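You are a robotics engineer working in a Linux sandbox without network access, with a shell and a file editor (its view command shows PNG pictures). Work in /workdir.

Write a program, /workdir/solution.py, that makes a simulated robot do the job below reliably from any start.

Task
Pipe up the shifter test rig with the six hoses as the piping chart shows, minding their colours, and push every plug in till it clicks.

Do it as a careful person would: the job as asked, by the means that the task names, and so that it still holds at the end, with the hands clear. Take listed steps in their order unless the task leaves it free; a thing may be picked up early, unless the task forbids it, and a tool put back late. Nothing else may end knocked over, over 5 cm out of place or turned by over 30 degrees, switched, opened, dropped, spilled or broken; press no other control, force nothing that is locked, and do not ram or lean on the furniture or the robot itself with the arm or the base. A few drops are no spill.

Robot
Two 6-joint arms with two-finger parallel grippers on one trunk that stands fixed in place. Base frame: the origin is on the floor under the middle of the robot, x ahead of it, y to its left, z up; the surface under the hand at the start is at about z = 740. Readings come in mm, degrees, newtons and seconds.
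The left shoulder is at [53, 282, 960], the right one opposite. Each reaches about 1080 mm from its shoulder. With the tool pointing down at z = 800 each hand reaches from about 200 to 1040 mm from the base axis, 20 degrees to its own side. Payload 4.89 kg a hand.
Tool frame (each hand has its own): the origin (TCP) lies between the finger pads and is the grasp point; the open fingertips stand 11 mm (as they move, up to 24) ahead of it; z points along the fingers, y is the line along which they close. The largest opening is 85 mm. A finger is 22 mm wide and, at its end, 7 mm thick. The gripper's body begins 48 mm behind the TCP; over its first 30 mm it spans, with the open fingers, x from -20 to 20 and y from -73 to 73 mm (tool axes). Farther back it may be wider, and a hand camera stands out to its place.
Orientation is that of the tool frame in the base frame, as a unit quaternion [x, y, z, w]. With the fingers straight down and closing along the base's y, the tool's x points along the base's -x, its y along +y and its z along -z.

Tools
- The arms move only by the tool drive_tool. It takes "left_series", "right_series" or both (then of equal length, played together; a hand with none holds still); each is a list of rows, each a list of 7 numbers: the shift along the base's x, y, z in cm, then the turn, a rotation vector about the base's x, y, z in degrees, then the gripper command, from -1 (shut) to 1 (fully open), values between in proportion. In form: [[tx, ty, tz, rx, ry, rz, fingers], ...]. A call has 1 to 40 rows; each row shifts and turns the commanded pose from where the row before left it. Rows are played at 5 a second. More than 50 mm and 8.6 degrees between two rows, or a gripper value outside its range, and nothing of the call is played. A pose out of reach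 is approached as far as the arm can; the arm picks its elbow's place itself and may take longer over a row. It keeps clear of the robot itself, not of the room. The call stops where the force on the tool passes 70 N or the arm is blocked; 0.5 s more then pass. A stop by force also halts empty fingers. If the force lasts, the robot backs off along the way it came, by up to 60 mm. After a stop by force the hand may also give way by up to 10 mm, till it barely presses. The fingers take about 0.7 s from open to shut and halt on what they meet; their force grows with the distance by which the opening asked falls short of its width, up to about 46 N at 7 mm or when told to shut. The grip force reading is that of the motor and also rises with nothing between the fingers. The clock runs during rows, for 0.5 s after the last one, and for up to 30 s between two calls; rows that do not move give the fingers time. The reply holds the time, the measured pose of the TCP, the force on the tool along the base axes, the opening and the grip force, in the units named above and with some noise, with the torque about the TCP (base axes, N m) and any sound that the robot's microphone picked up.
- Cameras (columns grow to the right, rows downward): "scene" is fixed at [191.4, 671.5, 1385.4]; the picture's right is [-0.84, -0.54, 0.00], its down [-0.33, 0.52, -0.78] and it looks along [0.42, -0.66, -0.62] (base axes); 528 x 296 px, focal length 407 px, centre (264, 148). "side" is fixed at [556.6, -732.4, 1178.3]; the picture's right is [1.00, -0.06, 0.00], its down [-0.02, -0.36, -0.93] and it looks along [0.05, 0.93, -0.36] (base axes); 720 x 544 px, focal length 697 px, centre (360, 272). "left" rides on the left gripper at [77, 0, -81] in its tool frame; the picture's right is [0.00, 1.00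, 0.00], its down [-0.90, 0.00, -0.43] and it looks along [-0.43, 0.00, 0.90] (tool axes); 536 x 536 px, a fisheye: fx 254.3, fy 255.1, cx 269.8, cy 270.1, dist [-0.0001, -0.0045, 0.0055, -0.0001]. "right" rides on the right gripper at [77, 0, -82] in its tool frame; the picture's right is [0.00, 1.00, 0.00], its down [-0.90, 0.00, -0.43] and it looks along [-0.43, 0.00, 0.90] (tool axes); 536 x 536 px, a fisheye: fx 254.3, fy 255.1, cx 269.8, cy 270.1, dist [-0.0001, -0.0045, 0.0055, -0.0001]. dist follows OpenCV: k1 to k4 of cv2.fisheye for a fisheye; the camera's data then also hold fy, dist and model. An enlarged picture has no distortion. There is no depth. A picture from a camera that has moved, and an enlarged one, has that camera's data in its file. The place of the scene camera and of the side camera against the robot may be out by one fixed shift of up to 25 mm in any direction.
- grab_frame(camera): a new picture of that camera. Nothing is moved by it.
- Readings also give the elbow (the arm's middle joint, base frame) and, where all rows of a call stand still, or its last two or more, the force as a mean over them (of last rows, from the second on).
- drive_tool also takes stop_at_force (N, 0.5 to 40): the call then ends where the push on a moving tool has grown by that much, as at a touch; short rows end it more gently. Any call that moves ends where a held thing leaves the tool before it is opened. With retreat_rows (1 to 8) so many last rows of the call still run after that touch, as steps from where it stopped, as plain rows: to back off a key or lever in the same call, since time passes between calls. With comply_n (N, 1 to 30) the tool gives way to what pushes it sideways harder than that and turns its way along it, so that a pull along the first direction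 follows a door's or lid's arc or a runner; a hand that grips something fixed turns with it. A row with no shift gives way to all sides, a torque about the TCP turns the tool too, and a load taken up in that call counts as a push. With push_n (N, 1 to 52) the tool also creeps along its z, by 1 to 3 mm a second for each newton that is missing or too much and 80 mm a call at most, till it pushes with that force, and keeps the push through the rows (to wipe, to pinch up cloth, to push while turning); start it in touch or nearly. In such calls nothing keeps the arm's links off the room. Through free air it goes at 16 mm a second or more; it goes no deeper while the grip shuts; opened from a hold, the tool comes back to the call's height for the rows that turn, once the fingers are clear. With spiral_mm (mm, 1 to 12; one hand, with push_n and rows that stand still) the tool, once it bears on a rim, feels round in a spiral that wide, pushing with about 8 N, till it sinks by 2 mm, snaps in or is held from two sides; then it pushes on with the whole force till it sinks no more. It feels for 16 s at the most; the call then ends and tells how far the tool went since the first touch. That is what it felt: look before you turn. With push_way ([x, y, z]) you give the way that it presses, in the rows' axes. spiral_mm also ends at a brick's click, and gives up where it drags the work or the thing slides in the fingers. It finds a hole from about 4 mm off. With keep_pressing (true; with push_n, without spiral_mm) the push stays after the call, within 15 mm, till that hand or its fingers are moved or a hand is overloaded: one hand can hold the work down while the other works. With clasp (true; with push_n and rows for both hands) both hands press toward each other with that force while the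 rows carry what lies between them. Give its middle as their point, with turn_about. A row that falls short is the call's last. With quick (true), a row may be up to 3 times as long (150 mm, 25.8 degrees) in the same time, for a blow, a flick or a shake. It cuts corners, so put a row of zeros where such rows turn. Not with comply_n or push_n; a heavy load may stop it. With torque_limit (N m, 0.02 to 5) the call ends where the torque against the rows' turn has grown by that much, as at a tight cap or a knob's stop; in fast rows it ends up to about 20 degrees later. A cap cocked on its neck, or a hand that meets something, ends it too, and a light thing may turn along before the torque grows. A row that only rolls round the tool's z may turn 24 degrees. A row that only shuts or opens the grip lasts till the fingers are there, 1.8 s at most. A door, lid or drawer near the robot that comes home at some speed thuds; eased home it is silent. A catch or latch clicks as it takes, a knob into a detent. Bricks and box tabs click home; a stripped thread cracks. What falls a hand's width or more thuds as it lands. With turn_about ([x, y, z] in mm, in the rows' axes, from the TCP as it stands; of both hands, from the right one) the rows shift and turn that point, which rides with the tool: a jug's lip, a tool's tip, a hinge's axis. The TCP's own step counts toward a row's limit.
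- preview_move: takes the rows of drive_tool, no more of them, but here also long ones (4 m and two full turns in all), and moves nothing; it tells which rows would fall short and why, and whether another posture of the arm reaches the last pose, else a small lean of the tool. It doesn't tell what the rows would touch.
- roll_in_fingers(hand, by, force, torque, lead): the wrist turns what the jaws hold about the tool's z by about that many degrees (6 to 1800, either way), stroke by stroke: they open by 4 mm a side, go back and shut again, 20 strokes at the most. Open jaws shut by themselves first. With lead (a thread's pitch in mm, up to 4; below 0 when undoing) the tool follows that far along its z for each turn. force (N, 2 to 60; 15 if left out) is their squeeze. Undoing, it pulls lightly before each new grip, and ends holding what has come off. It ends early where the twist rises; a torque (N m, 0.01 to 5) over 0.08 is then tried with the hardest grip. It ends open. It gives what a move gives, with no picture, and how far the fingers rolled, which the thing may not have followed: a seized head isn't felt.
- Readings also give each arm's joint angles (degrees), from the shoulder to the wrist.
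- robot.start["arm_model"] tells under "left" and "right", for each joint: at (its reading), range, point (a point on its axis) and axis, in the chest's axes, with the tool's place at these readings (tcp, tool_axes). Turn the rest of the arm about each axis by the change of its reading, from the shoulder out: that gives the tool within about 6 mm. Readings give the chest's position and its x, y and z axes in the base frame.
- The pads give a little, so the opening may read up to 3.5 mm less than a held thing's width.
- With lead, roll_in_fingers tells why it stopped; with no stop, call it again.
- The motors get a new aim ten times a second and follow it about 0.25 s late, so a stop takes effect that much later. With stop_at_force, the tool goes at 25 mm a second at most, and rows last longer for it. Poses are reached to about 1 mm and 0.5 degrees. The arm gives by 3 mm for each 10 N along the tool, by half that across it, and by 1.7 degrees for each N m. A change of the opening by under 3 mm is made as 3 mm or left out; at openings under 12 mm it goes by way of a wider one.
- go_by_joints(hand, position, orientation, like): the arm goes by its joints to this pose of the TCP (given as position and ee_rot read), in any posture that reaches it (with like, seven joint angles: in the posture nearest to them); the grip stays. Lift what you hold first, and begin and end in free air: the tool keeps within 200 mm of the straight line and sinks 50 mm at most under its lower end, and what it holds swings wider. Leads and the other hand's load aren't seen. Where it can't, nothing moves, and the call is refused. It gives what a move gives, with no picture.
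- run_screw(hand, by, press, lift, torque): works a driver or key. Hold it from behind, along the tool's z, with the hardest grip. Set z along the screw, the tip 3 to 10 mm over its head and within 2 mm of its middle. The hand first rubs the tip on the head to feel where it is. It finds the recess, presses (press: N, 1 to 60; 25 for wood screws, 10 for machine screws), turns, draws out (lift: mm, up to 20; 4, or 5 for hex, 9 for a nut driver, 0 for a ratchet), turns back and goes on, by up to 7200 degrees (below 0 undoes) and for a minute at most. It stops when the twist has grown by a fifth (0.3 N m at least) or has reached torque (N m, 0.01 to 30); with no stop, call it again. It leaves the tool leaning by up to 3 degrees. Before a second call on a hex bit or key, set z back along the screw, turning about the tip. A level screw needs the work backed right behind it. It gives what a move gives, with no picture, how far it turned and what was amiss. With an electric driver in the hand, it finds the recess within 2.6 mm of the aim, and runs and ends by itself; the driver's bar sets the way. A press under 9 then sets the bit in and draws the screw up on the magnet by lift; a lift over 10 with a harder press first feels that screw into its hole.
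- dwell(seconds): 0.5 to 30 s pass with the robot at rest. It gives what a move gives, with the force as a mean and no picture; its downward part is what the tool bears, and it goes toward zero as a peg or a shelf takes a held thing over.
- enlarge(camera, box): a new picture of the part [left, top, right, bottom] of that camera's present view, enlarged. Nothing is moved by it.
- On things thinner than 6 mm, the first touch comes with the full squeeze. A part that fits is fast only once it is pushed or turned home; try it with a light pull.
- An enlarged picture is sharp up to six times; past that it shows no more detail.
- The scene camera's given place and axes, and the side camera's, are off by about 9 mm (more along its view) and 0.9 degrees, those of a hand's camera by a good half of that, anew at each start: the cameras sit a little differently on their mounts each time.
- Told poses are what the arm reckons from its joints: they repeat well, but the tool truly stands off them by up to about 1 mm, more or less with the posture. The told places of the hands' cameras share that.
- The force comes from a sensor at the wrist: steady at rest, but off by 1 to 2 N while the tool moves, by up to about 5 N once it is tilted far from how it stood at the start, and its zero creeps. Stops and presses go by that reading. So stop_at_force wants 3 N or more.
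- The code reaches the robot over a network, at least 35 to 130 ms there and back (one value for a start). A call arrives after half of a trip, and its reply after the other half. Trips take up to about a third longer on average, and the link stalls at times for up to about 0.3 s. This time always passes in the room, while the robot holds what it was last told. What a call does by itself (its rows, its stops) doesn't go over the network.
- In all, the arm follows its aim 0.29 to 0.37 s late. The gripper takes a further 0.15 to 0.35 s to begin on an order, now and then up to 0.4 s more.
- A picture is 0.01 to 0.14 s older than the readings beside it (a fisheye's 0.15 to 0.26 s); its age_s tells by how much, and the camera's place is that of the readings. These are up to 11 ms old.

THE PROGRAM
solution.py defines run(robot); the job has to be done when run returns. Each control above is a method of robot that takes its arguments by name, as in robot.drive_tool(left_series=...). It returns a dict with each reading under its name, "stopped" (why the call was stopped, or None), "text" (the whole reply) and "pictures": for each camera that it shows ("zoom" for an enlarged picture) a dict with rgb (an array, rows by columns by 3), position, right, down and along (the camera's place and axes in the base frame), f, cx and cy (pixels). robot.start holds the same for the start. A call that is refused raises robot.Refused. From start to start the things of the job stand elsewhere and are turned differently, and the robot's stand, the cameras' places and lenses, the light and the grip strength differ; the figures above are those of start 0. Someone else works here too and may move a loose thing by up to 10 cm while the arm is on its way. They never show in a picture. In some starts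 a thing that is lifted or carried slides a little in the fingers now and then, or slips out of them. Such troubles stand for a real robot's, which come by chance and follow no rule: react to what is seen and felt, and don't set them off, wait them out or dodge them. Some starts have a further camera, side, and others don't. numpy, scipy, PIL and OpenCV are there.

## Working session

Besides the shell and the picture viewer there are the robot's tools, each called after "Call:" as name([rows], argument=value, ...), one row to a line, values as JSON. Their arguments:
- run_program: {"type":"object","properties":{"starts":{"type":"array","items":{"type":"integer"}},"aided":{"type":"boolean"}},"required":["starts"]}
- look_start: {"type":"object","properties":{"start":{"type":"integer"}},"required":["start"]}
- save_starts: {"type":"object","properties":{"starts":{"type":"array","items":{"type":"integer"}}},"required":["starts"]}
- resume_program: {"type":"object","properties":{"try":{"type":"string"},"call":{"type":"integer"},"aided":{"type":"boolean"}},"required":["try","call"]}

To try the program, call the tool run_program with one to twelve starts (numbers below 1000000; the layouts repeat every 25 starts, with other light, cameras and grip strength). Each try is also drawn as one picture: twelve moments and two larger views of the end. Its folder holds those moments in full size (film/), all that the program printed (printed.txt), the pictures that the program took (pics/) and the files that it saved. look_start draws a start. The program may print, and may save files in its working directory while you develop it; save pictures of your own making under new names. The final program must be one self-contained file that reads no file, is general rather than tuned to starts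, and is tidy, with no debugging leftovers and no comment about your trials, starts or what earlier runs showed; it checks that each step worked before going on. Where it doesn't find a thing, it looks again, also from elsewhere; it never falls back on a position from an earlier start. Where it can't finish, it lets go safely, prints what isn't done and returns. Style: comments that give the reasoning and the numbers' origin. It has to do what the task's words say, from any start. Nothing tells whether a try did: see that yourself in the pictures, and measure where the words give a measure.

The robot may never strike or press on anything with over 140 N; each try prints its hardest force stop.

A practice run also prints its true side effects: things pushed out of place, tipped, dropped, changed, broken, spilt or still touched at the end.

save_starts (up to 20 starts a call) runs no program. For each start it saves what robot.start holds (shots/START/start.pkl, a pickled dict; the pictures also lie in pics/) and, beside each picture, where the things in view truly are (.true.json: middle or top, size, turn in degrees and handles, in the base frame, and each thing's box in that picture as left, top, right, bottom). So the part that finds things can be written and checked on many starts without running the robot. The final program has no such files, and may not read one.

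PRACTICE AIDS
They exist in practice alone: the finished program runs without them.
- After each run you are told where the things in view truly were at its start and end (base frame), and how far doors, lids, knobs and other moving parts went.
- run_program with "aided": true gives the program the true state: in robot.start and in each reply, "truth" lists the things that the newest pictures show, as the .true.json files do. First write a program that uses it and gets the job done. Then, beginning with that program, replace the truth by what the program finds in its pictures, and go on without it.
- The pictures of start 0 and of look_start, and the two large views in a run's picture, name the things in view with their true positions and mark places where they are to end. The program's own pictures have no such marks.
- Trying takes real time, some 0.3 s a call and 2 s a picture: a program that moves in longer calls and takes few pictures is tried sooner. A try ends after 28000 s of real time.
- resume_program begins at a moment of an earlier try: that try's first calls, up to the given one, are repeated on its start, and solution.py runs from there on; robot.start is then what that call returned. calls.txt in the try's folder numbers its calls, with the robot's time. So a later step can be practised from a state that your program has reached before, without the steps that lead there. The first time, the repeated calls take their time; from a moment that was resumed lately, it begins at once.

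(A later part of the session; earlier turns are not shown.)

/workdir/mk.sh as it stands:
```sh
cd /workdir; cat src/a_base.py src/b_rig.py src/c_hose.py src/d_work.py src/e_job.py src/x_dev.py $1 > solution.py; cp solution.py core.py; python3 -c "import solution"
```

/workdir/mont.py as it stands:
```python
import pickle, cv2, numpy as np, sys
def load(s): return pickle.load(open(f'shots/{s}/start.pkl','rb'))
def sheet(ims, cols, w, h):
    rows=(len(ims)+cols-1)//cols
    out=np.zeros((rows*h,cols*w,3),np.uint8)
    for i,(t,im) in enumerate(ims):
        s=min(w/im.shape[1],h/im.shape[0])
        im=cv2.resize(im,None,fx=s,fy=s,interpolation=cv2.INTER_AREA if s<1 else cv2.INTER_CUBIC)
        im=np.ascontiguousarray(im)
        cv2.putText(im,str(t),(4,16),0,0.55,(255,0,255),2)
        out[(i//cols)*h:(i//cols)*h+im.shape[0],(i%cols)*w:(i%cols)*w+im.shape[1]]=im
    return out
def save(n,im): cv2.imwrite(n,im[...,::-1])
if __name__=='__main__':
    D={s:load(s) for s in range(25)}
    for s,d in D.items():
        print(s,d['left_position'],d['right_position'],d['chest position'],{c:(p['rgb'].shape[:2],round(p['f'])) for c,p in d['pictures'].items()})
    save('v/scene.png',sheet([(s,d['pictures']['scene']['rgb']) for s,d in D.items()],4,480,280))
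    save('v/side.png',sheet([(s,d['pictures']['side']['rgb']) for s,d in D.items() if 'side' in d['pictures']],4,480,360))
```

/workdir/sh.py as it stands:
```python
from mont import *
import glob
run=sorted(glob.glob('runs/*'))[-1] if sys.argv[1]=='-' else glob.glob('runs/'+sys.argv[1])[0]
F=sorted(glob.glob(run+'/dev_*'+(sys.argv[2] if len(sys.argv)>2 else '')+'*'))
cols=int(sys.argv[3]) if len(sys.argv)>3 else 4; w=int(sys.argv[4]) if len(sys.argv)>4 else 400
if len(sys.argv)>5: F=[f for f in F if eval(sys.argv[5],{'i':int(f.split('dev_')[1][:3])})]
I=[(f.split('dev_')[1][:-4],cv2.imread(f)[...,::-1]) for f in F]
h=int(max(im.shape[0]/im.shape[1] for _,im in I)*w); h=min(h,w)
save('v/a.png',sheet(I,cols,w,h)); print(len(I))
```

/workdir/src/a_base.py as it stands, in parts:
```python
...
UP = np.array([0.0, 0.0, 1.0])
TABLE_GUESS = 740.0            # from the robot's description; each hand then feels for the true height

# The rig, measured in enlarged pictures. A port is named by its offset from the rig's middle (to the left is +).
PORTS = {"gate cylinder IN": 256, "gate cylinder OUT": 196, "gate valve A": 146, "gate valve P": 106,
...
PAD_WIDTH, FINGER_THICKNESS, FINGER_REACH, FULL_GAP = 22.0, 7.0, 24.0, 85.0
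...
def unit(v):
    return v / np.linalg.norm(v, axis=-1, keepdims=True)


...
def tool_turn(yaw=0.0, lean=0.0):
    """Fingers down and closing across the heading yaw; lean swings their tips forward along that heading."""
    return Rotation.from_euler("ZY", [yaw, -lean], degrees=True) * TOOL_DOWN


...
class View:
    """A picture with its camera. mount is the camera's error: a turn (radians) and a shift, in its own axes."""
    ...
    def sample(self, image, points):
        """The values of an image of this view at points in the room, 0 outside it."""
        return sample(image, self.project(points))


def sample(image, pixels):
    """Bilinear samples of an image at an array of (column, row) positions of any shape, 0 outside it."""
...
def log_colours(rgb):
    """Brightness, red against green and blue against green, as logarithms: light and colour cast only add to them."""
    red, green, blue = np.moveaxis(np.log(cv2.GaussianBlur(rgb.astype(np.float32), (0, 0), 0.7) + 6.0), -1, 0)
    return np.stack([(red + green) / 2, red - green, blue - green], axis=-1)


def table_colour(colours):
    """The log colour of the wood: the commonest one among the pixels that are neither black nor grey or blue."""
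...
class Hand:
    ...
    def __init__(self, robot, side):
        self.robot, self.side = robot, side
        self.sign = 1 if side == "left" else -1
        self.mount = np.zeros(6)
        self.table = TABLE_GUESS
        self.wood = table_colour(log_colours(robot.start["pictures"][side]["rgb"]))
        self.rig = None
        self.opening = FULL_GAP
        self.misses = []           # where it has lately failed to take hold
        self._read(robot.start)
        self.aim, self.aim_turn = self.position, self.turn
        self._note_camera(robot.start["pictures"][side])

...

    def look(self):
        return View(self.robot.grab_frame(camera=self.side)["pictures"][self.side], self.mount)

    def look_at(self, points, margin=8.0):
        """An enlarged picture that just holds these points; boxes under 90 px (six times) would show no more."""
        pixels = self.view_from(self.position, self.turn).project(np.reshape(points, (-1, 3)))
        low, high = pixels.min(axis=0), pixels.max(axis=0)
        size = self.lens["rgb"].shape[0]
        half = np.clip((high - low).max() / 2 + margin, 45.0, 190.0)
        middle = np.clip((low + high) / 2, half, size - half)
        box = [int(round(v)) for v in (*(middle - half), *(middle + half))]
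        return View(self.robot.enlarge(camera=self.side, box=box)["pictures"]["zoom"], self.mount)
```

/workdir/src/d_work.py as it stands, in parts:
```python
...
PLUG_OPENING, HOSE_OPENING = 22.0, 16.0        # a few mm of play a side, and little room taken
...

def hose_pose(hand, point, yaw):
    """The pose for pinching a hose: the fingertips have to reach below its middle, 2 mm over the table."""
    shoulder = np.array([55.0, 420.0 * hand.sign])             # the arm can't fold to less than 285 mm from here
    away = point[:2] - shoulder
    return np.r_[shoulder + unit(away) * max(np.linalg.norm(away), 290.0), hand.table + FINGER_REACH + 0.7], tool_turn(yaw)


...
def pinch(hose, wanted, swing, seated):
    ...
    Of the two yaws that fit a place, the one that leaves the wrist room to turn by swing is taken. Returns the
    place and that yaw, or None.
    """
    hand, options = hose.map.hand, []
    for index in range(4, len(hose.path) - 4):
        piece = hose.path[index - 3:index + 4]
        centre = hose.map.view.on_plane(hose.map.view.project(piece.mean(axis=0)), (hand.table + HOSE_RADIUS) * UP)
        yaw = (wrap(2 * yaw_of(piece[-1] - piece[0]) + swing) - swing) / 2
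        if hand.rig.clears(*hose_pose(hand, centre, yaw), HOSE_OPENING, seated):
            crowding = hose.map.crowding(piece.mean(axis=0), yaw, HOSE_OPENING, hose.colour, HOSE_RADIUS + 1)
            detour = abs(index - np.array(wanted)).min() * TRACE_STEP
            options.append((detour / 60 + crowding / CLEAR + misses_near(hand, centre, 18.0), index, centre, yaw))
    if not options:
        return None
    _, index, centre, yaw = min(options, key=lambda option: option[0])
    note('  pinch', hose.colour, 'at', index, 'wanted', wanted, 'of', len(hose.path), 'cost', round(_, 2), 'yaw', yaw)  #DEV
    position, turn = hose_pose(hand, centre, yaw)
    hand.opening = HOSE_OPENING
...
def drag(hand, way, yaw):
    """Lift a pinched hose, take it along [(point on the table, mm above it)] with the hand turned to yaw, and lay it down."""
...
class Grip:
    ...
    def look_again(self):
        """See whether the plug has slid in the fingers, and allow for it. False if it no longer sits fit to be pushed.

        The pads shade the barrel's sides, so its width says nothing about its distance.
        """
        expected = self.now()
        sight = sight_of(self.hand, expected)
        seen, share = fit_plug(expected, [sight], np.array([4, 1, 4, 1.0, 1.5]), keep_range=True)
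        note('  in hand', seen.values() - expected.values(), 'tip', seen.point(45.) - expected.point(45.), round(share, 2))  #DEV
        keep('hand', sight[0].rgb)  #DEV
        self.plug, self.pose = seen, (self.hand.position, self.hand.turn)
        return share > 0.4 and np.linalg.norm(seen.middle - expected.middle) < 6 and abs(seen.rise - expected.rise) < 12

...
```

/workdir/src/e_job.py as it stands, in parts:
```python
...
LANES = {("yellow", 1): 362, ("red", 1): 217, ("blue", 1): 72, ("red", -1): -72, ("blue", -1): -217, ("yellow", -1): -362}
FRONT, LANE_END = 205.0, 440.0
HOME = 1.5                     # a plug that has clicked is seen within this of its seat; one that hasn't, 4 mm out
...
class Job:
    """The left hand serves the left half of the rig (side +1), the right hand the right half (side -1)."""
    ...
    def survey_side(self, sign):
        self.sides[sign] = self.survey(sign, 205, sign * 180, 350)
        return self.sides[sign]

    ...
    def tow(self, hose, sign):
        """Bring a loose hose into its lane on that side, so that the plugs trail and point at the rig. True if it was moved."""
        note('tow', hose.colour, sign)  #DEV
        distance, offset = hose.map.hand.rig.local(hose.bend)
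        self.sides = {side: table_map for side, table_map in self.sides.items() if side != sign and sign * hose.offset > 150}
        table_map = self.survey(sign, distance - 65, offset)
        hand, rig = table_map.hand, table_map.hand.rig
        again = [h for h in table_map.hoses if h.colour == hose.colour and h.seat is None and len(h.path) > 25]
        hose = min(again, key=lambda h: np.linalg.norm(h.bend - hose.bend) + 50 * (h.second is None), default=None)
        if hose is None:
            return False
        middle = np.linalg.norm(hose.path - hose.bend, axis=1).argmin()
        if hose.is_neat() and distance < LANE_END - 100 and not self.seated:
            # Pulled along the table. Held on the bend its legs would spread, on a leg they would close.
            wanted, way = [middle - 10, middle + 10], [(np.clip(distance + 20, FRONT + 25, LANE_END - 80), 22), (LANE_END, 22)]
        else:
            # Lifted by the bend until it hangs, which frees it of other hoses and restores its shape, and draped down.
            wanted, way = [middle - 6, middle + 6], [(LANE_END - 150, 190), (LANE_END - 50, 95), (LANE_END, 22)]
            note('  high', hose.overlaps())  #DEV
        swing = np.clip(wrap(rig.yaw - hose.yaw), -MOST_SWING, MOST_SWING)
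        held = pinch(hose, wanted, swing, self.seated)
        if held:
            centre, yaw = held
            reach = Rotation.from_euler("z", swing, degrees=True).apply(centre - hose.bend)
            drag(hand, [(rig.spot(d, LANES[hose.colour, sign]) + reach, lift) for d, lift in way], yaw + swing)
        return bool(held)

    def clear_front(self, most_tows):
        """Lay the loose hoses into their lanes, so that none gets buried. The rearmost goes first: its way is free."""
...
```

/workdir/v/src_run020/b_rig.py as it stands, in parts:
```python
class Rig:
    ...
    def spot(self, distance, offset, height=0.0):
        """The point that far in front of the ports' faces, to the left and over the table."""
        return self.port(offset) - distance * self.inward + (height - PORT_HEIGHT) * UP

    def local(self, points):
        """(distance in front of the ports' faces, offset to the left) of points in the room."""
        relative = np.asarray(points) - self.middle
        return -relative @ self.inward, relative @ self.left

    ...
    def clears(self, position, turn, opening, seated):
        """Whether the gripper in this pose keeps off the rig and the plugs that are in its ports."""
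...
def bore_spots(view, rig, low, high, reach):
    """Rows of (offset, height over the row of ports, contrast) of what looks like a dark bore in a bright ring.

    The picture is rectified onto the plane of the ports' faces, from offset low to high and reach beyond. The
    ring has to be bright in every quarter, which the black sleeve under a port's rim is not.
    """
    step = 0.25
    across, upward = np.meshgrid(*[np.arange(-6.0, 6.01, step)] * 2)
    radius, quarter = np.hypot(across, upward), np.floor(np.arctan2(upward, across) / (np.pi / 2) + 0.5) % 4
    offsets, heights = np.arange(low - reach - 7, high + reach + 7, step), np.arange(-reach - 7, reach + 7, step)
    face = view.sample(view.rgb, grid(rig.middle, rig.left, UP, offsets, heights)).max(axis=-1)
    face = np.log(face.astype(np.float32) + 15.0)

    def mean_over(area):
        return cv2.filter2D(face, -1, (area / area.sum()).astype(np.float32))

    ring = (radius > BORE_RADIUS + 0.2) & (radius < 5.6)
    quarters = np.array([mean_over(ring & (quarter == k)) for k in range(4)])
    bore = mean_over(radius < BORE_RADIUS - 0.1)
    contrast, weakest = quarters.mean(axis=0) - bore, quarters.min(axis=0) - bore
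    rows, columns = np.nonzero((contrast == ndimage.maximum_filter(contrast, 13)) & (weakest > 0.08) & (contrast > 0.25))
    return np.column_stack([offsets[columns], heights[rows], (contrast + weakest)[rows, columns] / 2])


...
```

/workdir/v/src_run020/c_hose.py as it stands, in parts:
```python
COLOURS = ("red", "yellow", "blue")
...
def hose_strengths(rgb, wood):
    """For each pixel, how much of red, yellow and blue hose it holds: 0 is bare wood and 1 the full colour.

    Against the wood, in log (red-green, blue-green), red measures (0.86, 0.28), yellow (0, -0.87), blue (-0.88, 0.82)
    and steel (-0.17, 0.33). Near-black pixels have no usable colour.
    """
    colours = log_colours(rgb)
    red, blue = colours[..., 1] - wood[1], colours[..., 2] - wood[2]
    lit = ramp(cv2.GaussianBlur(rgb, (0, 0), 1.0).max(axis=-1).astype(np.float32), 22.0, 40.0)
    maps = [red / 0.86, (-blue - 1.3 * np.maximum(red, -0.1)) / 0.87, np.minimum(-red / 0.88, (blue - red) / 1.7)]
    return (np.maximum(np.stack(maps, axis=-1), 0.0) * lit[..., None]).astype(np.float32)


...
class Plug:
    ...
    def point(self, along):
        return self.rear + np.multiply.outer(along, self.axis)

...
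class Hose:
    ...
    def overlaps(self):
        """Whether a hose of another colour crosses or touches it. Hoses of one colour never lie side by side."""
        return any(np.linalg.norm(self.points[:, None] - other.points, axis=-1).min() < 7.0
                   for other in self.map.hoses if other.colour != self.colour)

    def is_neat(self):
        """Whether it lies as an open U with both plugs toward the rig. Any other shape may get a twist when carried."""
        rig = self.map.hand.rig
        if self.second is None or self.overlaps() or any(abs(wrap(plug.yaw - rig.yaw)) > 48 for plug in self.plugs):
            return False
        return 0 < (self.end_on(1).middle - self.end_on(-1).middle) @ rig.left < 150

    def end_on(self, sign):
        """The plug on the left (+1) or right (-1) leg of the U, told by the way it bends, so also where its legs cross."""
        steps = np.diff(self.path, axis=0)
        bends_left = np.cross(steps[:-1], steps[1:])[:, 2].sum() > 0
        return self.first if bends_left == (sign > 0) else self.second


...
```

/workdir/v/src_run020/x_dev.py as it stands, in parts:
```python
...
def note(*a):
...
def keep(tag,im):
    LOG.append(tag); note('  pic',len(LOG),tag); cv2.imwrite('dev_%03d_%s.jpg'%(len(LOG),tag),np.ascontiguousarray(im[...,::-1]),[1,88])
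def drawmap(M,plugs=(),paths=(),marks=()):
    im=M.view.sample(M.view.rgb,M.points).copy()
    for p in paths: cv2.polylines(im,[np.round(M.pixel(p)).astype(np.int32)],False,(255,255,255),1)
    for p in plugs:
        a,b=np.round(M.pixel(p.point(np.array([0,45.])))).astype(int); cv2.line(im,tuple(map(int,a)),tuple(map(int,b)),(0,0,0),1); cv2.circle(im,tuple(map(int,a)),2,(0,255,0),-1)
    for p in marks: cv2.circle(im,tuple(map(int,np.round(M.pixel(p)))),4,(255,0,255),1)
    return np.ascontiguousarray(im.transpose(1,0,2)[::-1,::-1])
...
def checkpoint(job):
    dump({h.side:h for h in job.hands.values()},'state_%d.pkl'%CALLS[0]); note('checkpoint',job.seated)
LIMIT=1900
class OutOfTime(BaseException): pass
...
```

View /workdir/v/a.png

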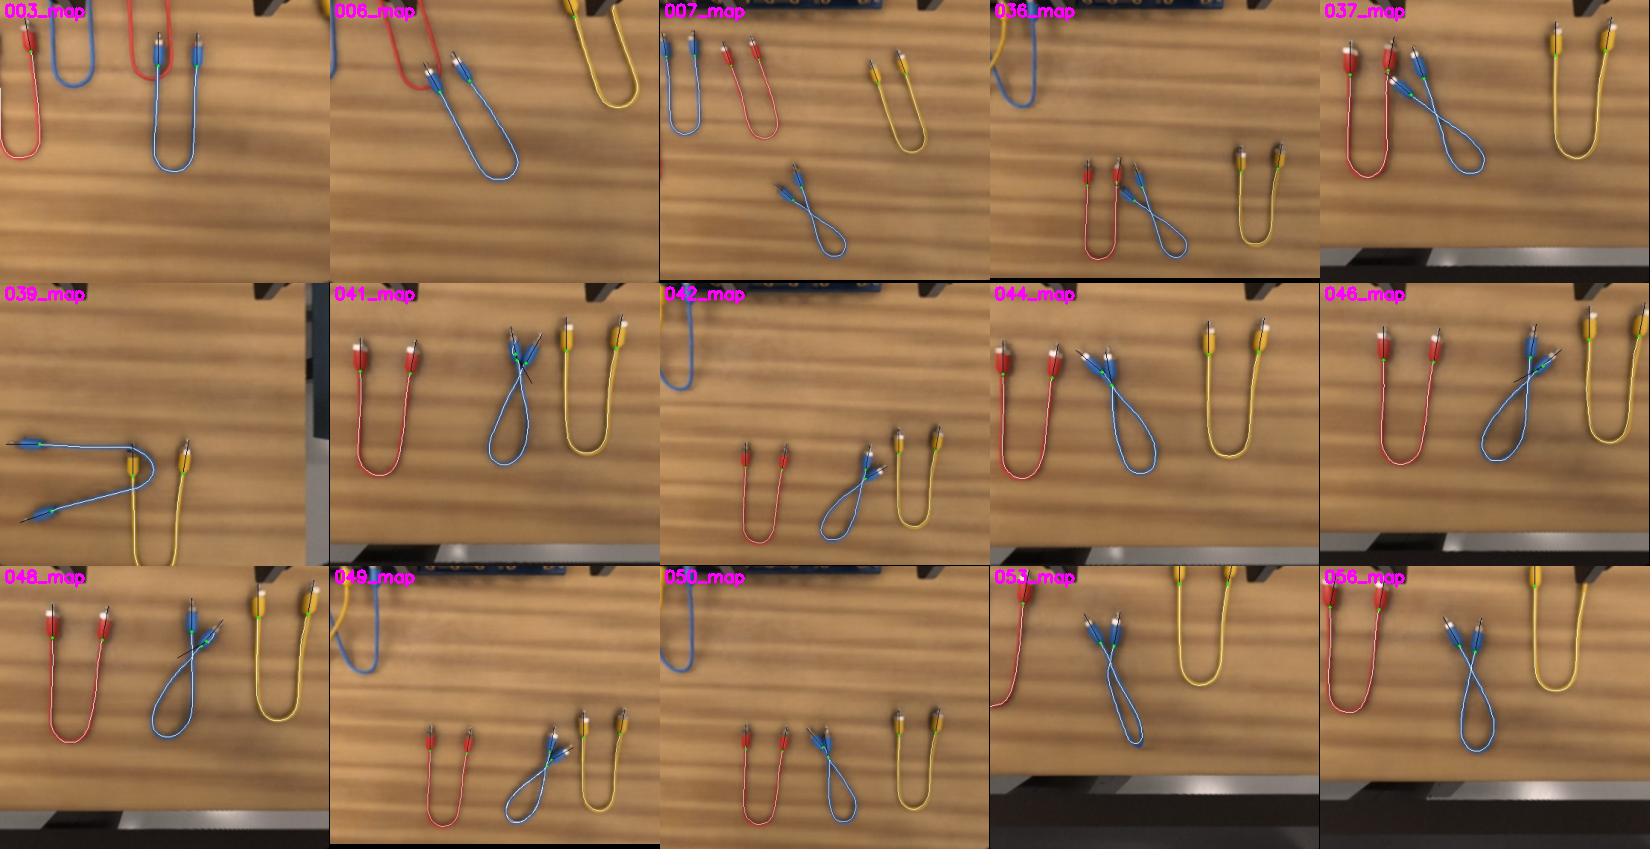

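```bash
cd /workdir && cat t15.py; python3 t15.py '0[12][5690123]*' | grep "^1"; for s in 49 26 46; do sh lg.sh 021_start$s | sed -e 's/ | [0-9]* [bry]-\?[0-9]*\/[12]: ([-0-9,]*) \(INHAND[^ ]* [^ ]* [^ ]* \)\?ok/./g' | cut -c1-2500; done
```

```text
from t13 import *
import re
rows=[]
for run in sorted(glob.glob('runs/'+sys.argv[1])):
    H=hands_of(run); P={}; cur=None
    for l in open(run+'/log.txt'):
        w=l.split()
        if w[1]=='checkpoint': T=float(w[0]); break
        if w[1]=='tow': cur=(w[2],int(w[3])); high=0
        if w[1]=='high': high=1
        if w[1]=='pinch':
            wanted=[int(x) for x in re.findall(r'int64\((\d+)\)',l)]; P[cur]=(high,int(w[4])-int(np.mean(wanted)))
    n=[int(l.split()[0]) for l in open(run+'/calls.txt') if 'grab' in l and float(l.split()[1])<T+1]
    k=len(n)
    F=[f for f in sorted(glob.glob(run+'/pics/*_left.png')+glob.glob(run+'/pics/*_right.png')) if '/000_' not in f][:k]
    for side,sg in (('left',1),('right',-1)):
        f=[x for x in F if side in x][-1]; M=make_map(H[side],f)
        for h in M.hoses:
            if h.second and abs(h.offset-LANES[h.colour,sg])<70 and (h.colour,sg) in P and h.nearest>200:
                a,b=[M.hand.rig.local(h.end_on(s).point(25.))[1]-LANES[h.colour,sg] for s in (1,-1)]
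                rows.append((*P[h.colour,sg],int(a-b),int((a+b)/2)))
for hi in (0,1):
    for d in sorted({abs(r[1]) for r in rows if r[0]==hi}):
        print(hi,d,sorted(r[2] for r in rows if r[0]==hi and abs(r[1])==d),'mid',sorted(r[3] for r in rows if r[0]==hi and abs(r[1])==d))
== runs/021_start49
rough0.7 cal0.0[7,6,5,4,5] cal0.1[7,6,6,4,5] | 73 Ty1 HIGH | 119 Ty-1 | 160 Tb-1 HIGH LOWERED(15.6 st7) DROP DRAGGED(2.8 slip) | 210 Tr-1 | 249 Tb1 | 290 Tr1 DROP | 323 Tr1 | 357 b21/2: (257,27,-10) DROP | 399 b21/2: | 409 Tb1.. | 556 y66/2: | 559 Ty1 HIGH | 605 y66/2: | 608 Ty1 HIGH | 652 y66/2: | 655 Ty1 HIGH | 700 y66/2: (329,482,70)!c0.002,True DROP | 727 y66/2: | 730 Ty1 HIGH DROP | 779 y66/2: | 782 Ty1 HIGH | 827 y66/2: | 830 Ty1 HIGH | 875 y66/2: (280,275,-20)!c1.441,True FREE p0.7 DROP | 907 y66/2: | 911 Ty1 HIGH SHUT0.0 | 933 y66/2: | 937 Ty1 HIGH SHUT0.0 | 960 y66/2: | 964 Ty1 HIGH SHUT0.0 | 986 y66/2: (401,263,-60) DROP | 1030 r146/2: | 1038 Ty1 HIGH..... | 1363 r-66/1: (7,-132,-10)!c0.000,False FREE | 1378 r-66/1: (3,-133,-10)!c0.000,False FREE p1.1 | 1392 r-66/1: (4,-133,-10)!c0.000,False FREE p1.7 DROP DRAGGED(3.2 slip) | 1420 r-66/1: (40,-168,-40) DROP | 1447 r-66/1: (26,-154,-30)!c0.000,False FREE p0.1. | 1519 y-146/2: (262,-308,10)!c0.005,True e7.2 P21* S1.. S..?0.0@66 pic75seat S0.?0.0@66 pic76seat S0.?0.0@66 pic77seat S1.2 S1.1 S1.3 S0.?0.0@256 pic78seat S0.?0.0@256 pic79seat S0.?0.0@256 pic80seat.. S..
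1794 All twelve plugs are home.
== runs/021_start26
rough0.7 cal0.1[7,6,5,4,5] cal0.1[7,6,6,4,5] | 73 Tb1 | 113 Tb-1 DROP | 142 Tb-1 DROP DRAGGED(1.2 slip) | 178 Tr-1 | 220 Tr1 | 255 Ty-1 | 294 Ty1 DROP | 324 Ty1.... | 565 r146/2: (257,168,-10) INHAND[-1.1, 1.5, -2.6],0.9 e0.9 e-1.0 ok.. | 737 b-21/1: (176,-210,-90) DROP. | 810 r-66/2: (264,-44,0) DROP | 843 r-66/2: | 852 Tr-1 HIGH | 904 r-66/2: | 910 Tr-1 HIGH DROP DRAGGED(3.7 slip) | 959 r-66/2: | 969 Tr-1 HIGH p1.6 | 1016 r-66/2: | 1019 Tr-1 HIGH | 1063 r-66/2: | 1066 Tr-1 HIGH DROP | 1106 r-66/2: (216,-68,0)!c3.395,True FREE p1.3 DROP | 1134 r-66/2: (267,-63,0)!c2.990,True FREE p1.3 DROP | 1170 r-66/2: | 1179 Tr-1 HIGH p1.1 LOWERED(16.1 st6) | 1198 r-66/2: (285,-57,-20)!c0.231,True FREE p0.1 | 1226 r-66/2: | 1229 Tr-1 HIGH p1.3 LOWERED(16.3 st7). | 1301 y-146/2: (261,-317,10) e0.2 e1.1 e9.0 P30 P42 P51 LAID(14.5 ) S0.?0.0@-146 pic65seat S0.?0.0@-146 pic66seat S0.?0.0@-146 pic67seat | 1387 y-146/2: | 1396 Ty-1 HIGH. | 1506 y-146/1: (197,-345,-100) DROP | 1542 y-146/1: (21,-242,-10) DROP WF [1.2 1.2 -0.9] None thud  | 1569 y-146/1: (23,-242,-10) DROP. S0.7 S0.?0.0@-196 pic79seat S0.?0.0@-196 pic80seat S0.?0.0@-196 pic81seat S... S..
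1752 All twelve plugs are home.
== runs/021_start46
rough0.7 cal0.1[6,6,5,4,5] cal0.0[6,5,6,4,5] | 72 Ty-1 HIGH | 125 Tr-1 HIGH LOWERED(16.1 st7) | 176 Tr1 | 210 Tb-1 DROP DRAGGED(3.8 slip) | 261 Tb1 | 302 Ty1 | 340 b21/2: (261,48,0) DROP WF [-0.2 0.3 0.1] None thud  | 381 b21/2: | 390 Tb1 HIGH DRAGGED(2.8 ) | 446 b21/2: | 452 Tb1 HIGH LOWERED(16.1 st7). | 551 b21/1: (268,191,120) INHAND[1.4, -0.1, -2.2],0.3 LAID(14.3 st11).... | 799 r146/1: (178,331,90) DROP | 834 r146/1: (-2,196,0)!c0.000,False FREE DRAGGED(3.1 st9) | 857 r146/1: (29,231,20)!c0.045,True FREE p1.3 | 885 r146/1: (33,202,10) r-8.7,s1.0 e5.3 P33 P33* S0.9. | 985 b-21/1: (200,-215,-100) INHAND[1.1, 0.4, -2.4],0.7 e3.3 P34* S-0.9 | 1037 r-66/2: (288,33,20) DROP. | 1123 r-66/1: (10,-38,40)!c0.009,False FREE p0.1 LOWERED(16.4 st6) | 1138 r-66/1: (-8,-64,20)!c0.066,False FREE p1.9 DRAGGED(4.5 st5) | 1162 r-66/1: (-10,-122,-10)!c0.138,False FREE p2.2 LOWERED(16.1 st6) | 1176 r-66/1: (-10,-122,-10)!c0.155,False FREE p2.7 DRAGGED(3.8 st2) | 1198 r-66/1: (-11,-88,10)!c0.132,False FREE p1.9 | 1229 r-66/1: (57,-190,-50) DROP.. | 1352 y-146/1: (198,-345,-100) INHAND[2.2, 0.6, 1.0],0.5 e3.7 P42 P53 WF [-58. -5. 10.8] None  P58 LAID(14.0 st3) S-2.1 pic63seat P27* S0.5 S0.4 S1. S0.5 S-0.8 S..
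1453 All twelve plugs are home.Traceback (most recent call last):
  File "/workdir/t15.py", line 5, in <module>
    H=hands_of(run); P={}; cur=None
  File "/workdir/t13.py", line 8, in hands_of
    D=pickle.load(open(sorted(glob.glob(run+'/state_*.pkl'))[0],'rb')); H={}
                       ~~~~~~~~~~~~~~~~~~~~~~~~~~~~~~~~~~~~~^^^
IndexError: list index out of range
```

```bash
cd /workdir && grep "pic.*map" runs/021_start49/log.txt | awk '$1>=556 && $1<=1040 {printf "%s:%s ",$1,$3}';  awk '$1>=556 && $1<=1040' runs/021_start49/log.txt | grep pinch | sed 's/np.int64//g' | cut -c1-100; python3 - <<'P'
import re,subprocess
n=[int(l.split()[2]) for l in open('/workdir/runs/021_start49/log.txt') if re.search('pic.*map',l) and 556<=int(l.split()[0])<=1040]
subprocess.run(['python3','sh.py','021_start49','map','6','280','i in %s'%n[:24]],cwd='/workdir')
P
```

```text
559:29 563:30 608:31 612:32 655:33 659:34 703:35 730:36 735:37 782:38 787:39 830:40 835:41 878:42 911:43 915:44 937:45 942:46 964:47 969:48 990:49 1032:50 1038:51  563   pinch yellow at 32 wanted [(32), (44)] of 77 cost 0.0 yaw -58.5
 612   pinch yellow at 45 wanted [(33), (45)] of 78 cost 0.0 yaw -37.0
 659   pinch yellow at 32 wanted [(32), (44)] of 77 cost 0.0 yaw 11.1
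 735   pinch yellow at 32 wanted [(32), (44)] of 76 cost 0.0 yaw 3.3
 787   pinch yellow at 33 wanted [(33), (45)] of 78 cost 0.0 yaw 20.9
 835   pinch yellow at 33 wanted [(33), (45)] of 78 cost 0.0 yaw -11.5
 878   pinch yellow at 58 wanted [69] of 76 cost 0.7 yaw -18.5
 915   pinch yellow at 33 wanted [(33), (45)] of 78 cost 0.0 yaw -106.6
 942   pinch yellow at 33 wanted [(33), (45)] of 78 cost 0.0 yaw -105.8
 969   pinch yellow at 32 wanted [(32), (44)] of 77 cost 0.0 yaw -102.2
23
```

View /workdir/v/a.png

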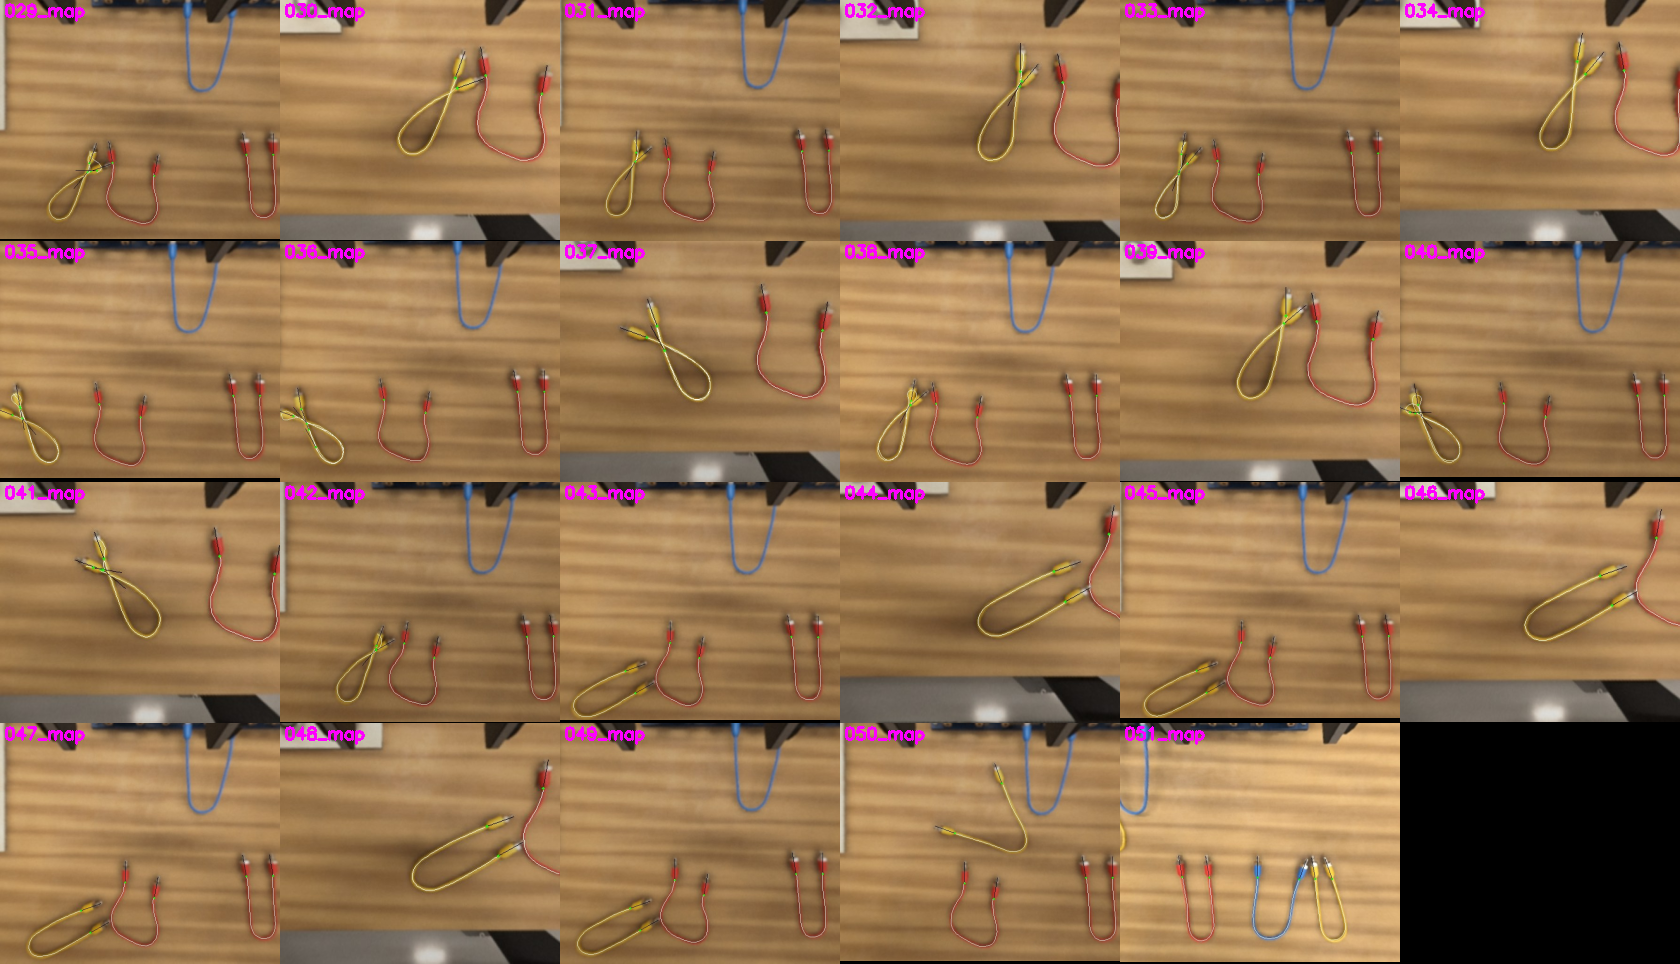

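```bash
cd /workdir && python3 - <<'P'
def sub(f,a,b):
    s=open('src/'+f).read(); assert s.count(a)==1,(f,a,s.count(a)); open('src/'+f,'w').write(s.replace(a,b))
sub('a_base.py','''        self.wood = table_colour(log_colours(robot.start["pictures"][side]["rgb"]))
''','''        # Cameras differ in brightness by a factor of two and more, so pictures are scaled to show the wood alike.
        first = robot.start["pictures"][side]["rgb"]
        self.gain = np.float32(WOOD_BRIGHTNESS / np.exp(table_colour(log_colours(first))[0]))
        self.wood = table_colour(log_colours(first * self.gain))
''')
sub('a_base.py','''TABLE_GUESS = 740.0            # from the robot's description; each hand then feels for the true height
''','''TABLE_GUESS = 740.0            # from the robot's description; each hand then feels for the true height
WOOD_BRIGHTNESS = 200.0        # of 255: a well exposed table, which the thresholds for dark pixels refer to
''')
sub('a_base.py','''    def look(self):
        return View(self.robot.grab_frame(camera=self.side)["pictures"][self.side], self.mount)
''','''    def _view(self, picture):
        return View(dict(picture, rgb=picture["rgb"] * self.gain), self.mount)

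    def look(self):
        return self._view(self.robot.grab_frame(camera=self.side)["pictures"][self.side])
''')
sub('a_base.py','''        return View(self.robot.enlarge(camera=self.side, box=box)["pictures"]["zoom"], self.mount)
''','''        return self._view(self.robot.enlarge(camera=self.side, box=box)["pictures"]["zoom"])
''')
sub('c_hose.py',"cv2.GaussianBlur(rgb, (0, 0), 1.0).max(axis=-1).astype(np.float32)","cv2.GaussianBlur(rgb, (0, 0), 1.0).max(axis=-1)")
sub('b_rig.py',"np.log(face.astype(np.float32) + 15.0)","np.log(face + 15.0)")
sub('d_work.py','''def hose_pose(hand, point, yaw):
    """The pose for pinching a hose: the fingertips have to reach below its middle, 2 mm over the table."""
    shoulder = np.array([55.0, 420.0 * hand.sign])             # the arm can't fold to less than 285 mm from here
    away = point[:2] - shoulder
    return np.r_[shoulder + unit(away) * max(np.linalg.norm(away), 290.0), hand.table + FINGER_REACH + 0.7], tool_turn(yaw)
''','''def within_reach(hand, point, margin=0.0):
    """The point itself, or the nearest one to which the arm can fold: 290 mm from its shoulder's second joint."""
    joint = np.array([55.0, 420.0 * hand.sign, point[2]])
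    return joint + unit(point - joint) * max(np.linalg.norm(point - joint), 290.0 + margin)


def hose_pose(hand, point, yaw):
    """The pose for pinching a hose: the fingertips have to reach below its middle, 2 mm over the table."""
    return np.r_[within_reach(hand, point)[:2], hand.table + FINGER_REACH + 0.7], tool_turn(yaw)
''')
sub('d_work.py','''        if hand.rig.clears(*hose_pose(hand, centre, yaw), HOSE_OPENING, seated):
''','''        reached = np.linalg.norm(within_reach(hand, centre) - centre) < 2.0
        if reached and hand.rig.clears(*hose_pose(hand, centre, yaw), HOSE_OPENING, seated):
''')
sub('d_work.py',"return share > 0.4 and","return share > 0.3 and")
sub('e_job.py',"FRONT, LANE_END = 205.0, 440.0","FRONT, LANE_END = 195.0, 440.0")
sub('e_job.py','''            wanted, way = [middle - 10, middle + 10], [(np.clip(distance + 20, FRONT + 25, LANE_END - 80), 22), (LANE_END, 22)]
''','''            wanted = [middle - 10, middle + 10]
            way = [(rig.spot(np.clip(distance + 20, FRONT + 35, LANE_END - 80), lane), 22), (end, 22)]
''')
sub('e_job.py','''            wanted, way = [middle - 6, middle + 6], [(LANE_END - 150, 190), (LANE_END - 50, 95), (LANE_END, 22)]
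''','''            wanted, end = [middle - HIGH[0], middle + HIGH[0]], within_reach(hand, end, 3.0)
            way = [(end + 150 * rig.inward, 190), (end + 50 * rig.inward, 95), (end, 22)]
''')
sub('e_job.py','''        middle = np.linalg.norm(hose.path - hose.bend, axis=1).argmin()
''','''        middle, lane = np.linalg.norm(hose.path - hose.bend, axis=1).argmin(), LANES[hose.colour, sign]
        end = rig.spot(LANE_END, lane)
''')
sub('e_job.py',"drag(hand, [(rig.spot(d, LANES[hose.colour, sign]) + reach, lift) for d, lift in way], yaw + swing)","drag(hand, [(point + reach, lift) for point, lift in way], yaw + swing)")
sub('x_dev.py',"np.ascontiguousarray(im[...,::-1])","np.ascontiguousarray(np.clip(im[...,::-1]*0.85,0,255).astype(np.uint8))")
sub('x_dev.py',"im=M.view.sample(M.view.rgb,M.points).copy()","im=np.clip(M.view.sample(M.view.rgb,M.points),0,255).astype(np.uint8)")
sub('x_dev.py',"LIMIT=1900","LIMIT=1900; HIGH=[2]")
P
cat > src/x_high.py <<'P'

LIMIT=1500
def pipe_up(self):
    self.clear_front(12); checkpoint(self); k=int(abs(self.hands[1].mount).sum()*1e4)
    for r in range(3):
        k+=1
        for sign in (1,-1):
            for colour in COLOURS:
                k+=1; HIGH[0]=[0,2,3,4][k%4]
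                def get():
                    M=self.sides.get(sign) or self.survey_side(sign)
                    return min([h for h in M.hoses if h.colour==colour],key=lambda h:abs(h.offset-LANES[colour,sign]),default=None)
                def desc(h):
                    if h is None or h.second is None: return 'lost'
                    a,b=[h.map.hand.rig.local(h.end_on(s).point(25.))[1]-LANES[colour,sign] for s in (1,-1)]
                    return 'w%d m%d n%d y%d,%d %s'%(a-b,(a+b)/2,h.nearest,h.first.yaw,h.second.yaw,'neat' if h.is_neat() else 'overlap' if h.overlaps() else 'NOT')
                h=get()
                if h is None: continue
                before=desc(h); self.tow(h,sign); note('RESULT',HIGH[0],colour,sign,before,'->',desc(get()))
Job.pipe_up=pipe_up
P
sh mk.sh src/x_high.py
```

```text
(no output)
```

Call:
run_program(starts=[27,139,163,174])

```text
start 27: the program ran to its end; ended at 1285 s after 434 calls; force stops 0; side effects: none; picture: runs/026_start27/film.png
truly, at the start (base frame, mm): blue hose middle [651.0, 123.0, 743.0]; blue hose plug middle [751.0, 113.0, 747.0], turned -111.0 degrees; blue hose plug middle [732.0, 64.0, 747.0], turned -111.0 degrees; blue hose middle [594.0, -103.0, 743.0]; blue hose plug middle [693.0, -85.0, 747.0], turned -95.0 degrees; blue hose plug middle [689.0, -137.0, 747.0], turned -95.0 degrees; red hose middle [668.0, 263.0, 743.0]; red hose plug middle [765.0, 236.0, 747.0], turned -120.0 degrees; red hose plug middle [738.0, 192.0, 747.0], turned -120.0 degrees; red hose middle [561.0, 51.0, 743.0]; red hose plug middle [661.0, 39.0, 747.0], turned -112.0 degrees; red hose plug middle [642.0, -9.0, 747.0], turned -112.0 degrees; yellow hose middle [677.0, 367.0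, 743.0]; yellow hose plug middle [772.0, 401.0, 747.0], turned -85.0 degrees; yellow hose plug middle [776.0, 349.0, 747.0], turned -85.0 degrees; yellow hose middle [709.0, -336.0, 743.0]
truly, at the end (base frame, mm): blue hose middle [395.0, 113.0, 744.0]; blue hose plug middle [493.0, 177.0, 747.0], turned -88.0 degrees; blue hose plug middle [481.0, 28.0, 747.0], turned -110.0 degrees; blue hose middle [405.0, -165.0, 744.0]; blue hose plug middle [499.0, -96.0, 747.0], turned -73.0 degrees; blue hose plug middle [500.0, -212.0, 747.0], turned -88.0 degrees; red hose middle [393.0, 270.0, 744.0]; red hose plug middle [486.0, 347.0, 747.0], turned -73.0 degrees; red hose plug middle [483.0, 195.0, 747.0], turned -104.0 degrees; red hose middle [401.0, -12.0, 746.0]; red hose plug middle [482.0, 81.0, 748.0], turned -61.0 degrees; red hose plug middle [501.0, -66.0, 747.0], turned -91.0 degrees; yellow hose middle [403.0, 416.0, 744.0]; yellow hose plug middle [488.0, 501.0, 747.0], turned -68.0 degrees; yellow hose plug middle [502.0, 366.0, 747.0], turned -88.0 degrees; yellow hose middle [400.0, -312.0, 744.0]
Not done: no plug is home in gate cylinder IN, gate cylinder OUT, gate valve A, gate valve P, gate valve B, air block X, air block Y, gear valve A, gear valve P, gear valve B, gear cylinder OUT, gear cylinder IN.

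start 139: the program ran to its end; ended at 1054 s after 381 calls; force stops 0; side effects: none; picture: runs/026_start139/film.png
truly, at the start (base frame, mm): blue hose middle [514.0, 25.0, 743.0]; blue hose plug middle [607.0, 64.0, 747.0], turned -82.0 degrees; blue hose plug middle [614.0, 13.0, 747.0], turned -82.0 degrees; blue hose middle [512.0, -154.0, 743.0]; blue hose plug middle [610.0, -137.0, 747.0], turned -94.0 degrees; blue hose plug middle [609.0, -174.0, 747.0], turned -88.0 degrees; red hose middle [563.0, 181.0, 743.0]; red hose plug middle [665.0, 176.0, 747.0], turned -107.0 degrees; red hose plug middle [648.0, 127.0, 747.0], turned -107.0 degrees; red hose middle [577.0, -89.0, 743.0]; red hose plug middle [666.0, -41.0, 747.0], turned -76.0 degrees; red hose plug middle [678.0, -91.0, 747.0], turned -76.0 degrees; yellow hose middle [548.0, 261.0, 743.0]; yellow hose plug middle [646.0, 277.0, 747.0], turned -96.0 degrees; yellow hose plug middle [644.0, 225.0, 747.0], turned -97.0 degrees; yellow hose middle [556.0, -227.0, 743.0]
truly, at the end (base frame, mm): blue hose middle [355.0, -207.0, 747.0]; blue hose plug middle [445.0, -138.0, 747.0], turned -67.0 degrees; blue hose plug middle [451.0, -232.0, 748.0], turned -79.0 degrees; blue hose middle [327.0, -228.0, 744.0]; blue hose plug middle [400.0, -307.0, 747.0], turned -153.0 degrees; blue hose plug middle [358.0, -307.0, 747.0], turned -132.0 degrees; red hose middle [344.0, 221.0, 744.0]; red hose plug middle [413.0, 328.0, 747.0], turned -60.0 degrees; red hose plug middle [447.0, 138.0, 747.0], turned -107.0 degrees; red hose middle [349.0, -67.0, 744.0]; red hose plug middle [435.0, 13.0, 747.0], turned -72.0 degrees; red hose plug middle [450.0, -119.0, 747.0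], turned -90.0 degrees; yellow hose middle [378.0, 351.0, 744.0]; yellow hose plug middle [482.0, 353.0, 747.0], turned -92.0 degrees; yellow hose plug middle [469.0, 338.0, 747.0], turned -99.0 degrees; yellow hose middle [391.0, -338.0, 750.0]
Not done: no plug is home in gate cylinder IN, gate cylinder OUT, gate valve A, gate valve P, gate valve B, air block X, air block Y, gear valve A, gear valve P, gear valve B, gear cylinder OUT, gear cylinder IN.

start 163: the program ran to its end; ended at 1214 s after 429 calls; force stops 0; side effects: none; picture: runs/026_start163/film.png
truly, at the start (base frame, mm): blue hose middle [606.0, 79.0, 743.0]; blue hose plug middle [706.0, 66.0, 747.0], turned -113.0 degrees; blue hose plug middle [686.0, 18.0, 747.0], turned -113.0 degrees; blue hose middle [497.0, -139.0, 743.0]; blue hose plug middle [596.0, -121.0, 747.0], turned -94.0 degrees; blue hose plug middle [592.0, -172.0, 747.0], turned -94.0 degrees; red hose middle [600.0, 232.0, 743.0]; red hose plug middle [700.0, 231.0, 747.0], turned -105.0 degrees; red hose plug middle [687.0, 181.0, 747.0], turned -105.0 degrees; red hose middle [590.0, -82.0, 743.0]; red hose plug middle [672.0, -32.0, 747.0], turned -64.0 degrees; red hose plug middle [694.0, -79.0, 747.0], turned -64.0 degrees; yellow hose middle [598.0, 349.0, 743.0]; yellow hose plug middle [699.0, 346.0, 747.0], turned -107.0 degrees; yellow hose plug middle [684.0, 296.0, 747.0], turned -107.0 degrees; yellow hose middle [474.0, -222.0, 743.0]
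truly, at the end (base frame, mm): blue hose middle [348.0, 81.0, 744.0]; blue hose plug middle [425.0, 169.0, 747.0], turned -63.0 degrees; blue hose plug middle [453.0, 46.0, 748.0], turned -81.0 degrees; blue hose middle [342.0, -198.0, 745.0]; blue hose plug middle [401.0, -91.0, 748.0], turned -60.0 degrees; blue hose plug middle [456.0, -248.0, 748.0], turned -90.0 degrees; red hose middle [356.0, 221.0, 744.0]; red hose plug middle [449.0, 279.0, 747.0], turned -76.0 degrees; red hose plug middle [453.0, 205.0, 747.0], turned -74.0 degrees; red hose middle [339.0, -70.0, 744.0]; red hose plug middle [432.0, 20.0, 747.0], turned -56.0 degrees; red hose plug middle [419.0, -163.0, 747.0], turned -103.0 degrees; yellow hose middle [398.0, 329.0, 750.0]; yellow hose plug middle [495.0, 334.0, 748.0], turned -113.0 degrees; yellow hose plug middle [487.0, 275.0, 750.0], turned -104.0 degrees; yellow hose middle [414.0, -356.0, 745.0]
Not done: no plug is home in gate cylinder IN, gate cylinder OUT, gate valve A, gate valve P, gate valve B, air block X, air block Y, gear valve A, gear valve P, gear valve B, gear cylinder OUT, gear cylinder IN.

start 174: the program ran to its end; ended at 1271 s after 427 calls; force stops 0; side effects: none; picture: runs/026_start174/film.png
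truly, at the start (base frame, mm): blue hose middle [618.0, 8.0, 743.0]; blue hose plug middle [719.0, 14.0, 747.0], turned -102.0 degrees; blue hose plug middle [708.0, -37.0, 747.0], turned -102.0 degrees; blue hose middle [677.0, -288.0, 746.0]; blue hose plug middle [763.0, -238.0, 747.0], turned -75.0 degrees; blue hose plug middle [776.0, -289.0, 747.0], turned -75.0 degrees; red hose middle [656.0, 158.0, 743.0]; red hose plug middle [746.0, 180.0, 747.0], turned -93.0 degrees; red hose plug middle [744.0, 128.0, 747.0], turned -93.0 degrees; red hose middle [590.0, -118.0, 743.0]; red hose plug middle [688.0, -95.0, 747.0], turned -92.0 degrees; red hose plug middle [686.0, -147.0, 747.0], turned -92.0 degrees; yellow hose middle [500.0, 146.0, 743.0]; yellow hose plug middle [599.0, 165.0, 748.0], turned -95.0 degrees; yellow hose plug middle [595.0, 113.0, 747.0], turned -94.0 degrees; yellow hose middle [569.0, -247.0, 743.0]
truly, at the end (base frame, mm): blue hose middle [393.0, 27.0, 753.0]; blue hose plug middle [472.0, 90.0, 751.0], turned -94.0 degrees; blue hose plug middle [495.0, -52.0, 747.0], turned -110.0 degrees; blue hose middle [397.0, -265.0, 748.0]; blue hose plug middle [486.0, -189.0, 749.0], turned -70.0 degrees; blue hose plug middle [493.0, -328.0, 748.0], turned -100.0 degrees; red hose middle [369.0, 170.0, 744.0]; red hose plug middle [467.0, 211.0, 747.0], turned -85.0 degrees; red hose plug middle [444.0, 83.0, 747.0], turned -124.0 degrees; red hose middle [393.0, -129.0, 744.0]; red hose plug middle [495.0, -72.0, 747.0], turned -87.0 degrees; red hose plug middle [473.0, -218.0, 748.0], turned -115.0 degrees; yellow hose middle [396.0, 317.0, 744.0]; yellow hose plug middle [470.0, 424.0, 747.0], turned -57.0 degrees; yellow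 hose plug middle [495.0, 245.0, 747.0], turned -100.0 degrees; yellow hose middle [404.0, -416.0, 744.0]
Not done: no plug is home in gate cylinder IN, gate cylinder OUT, gate valve A, gate valve P, gate valve B, air block X, air block Y, gear valve A, gear valve P, gear valve B, gear cylinder OUT, gear cylinder IN.
```

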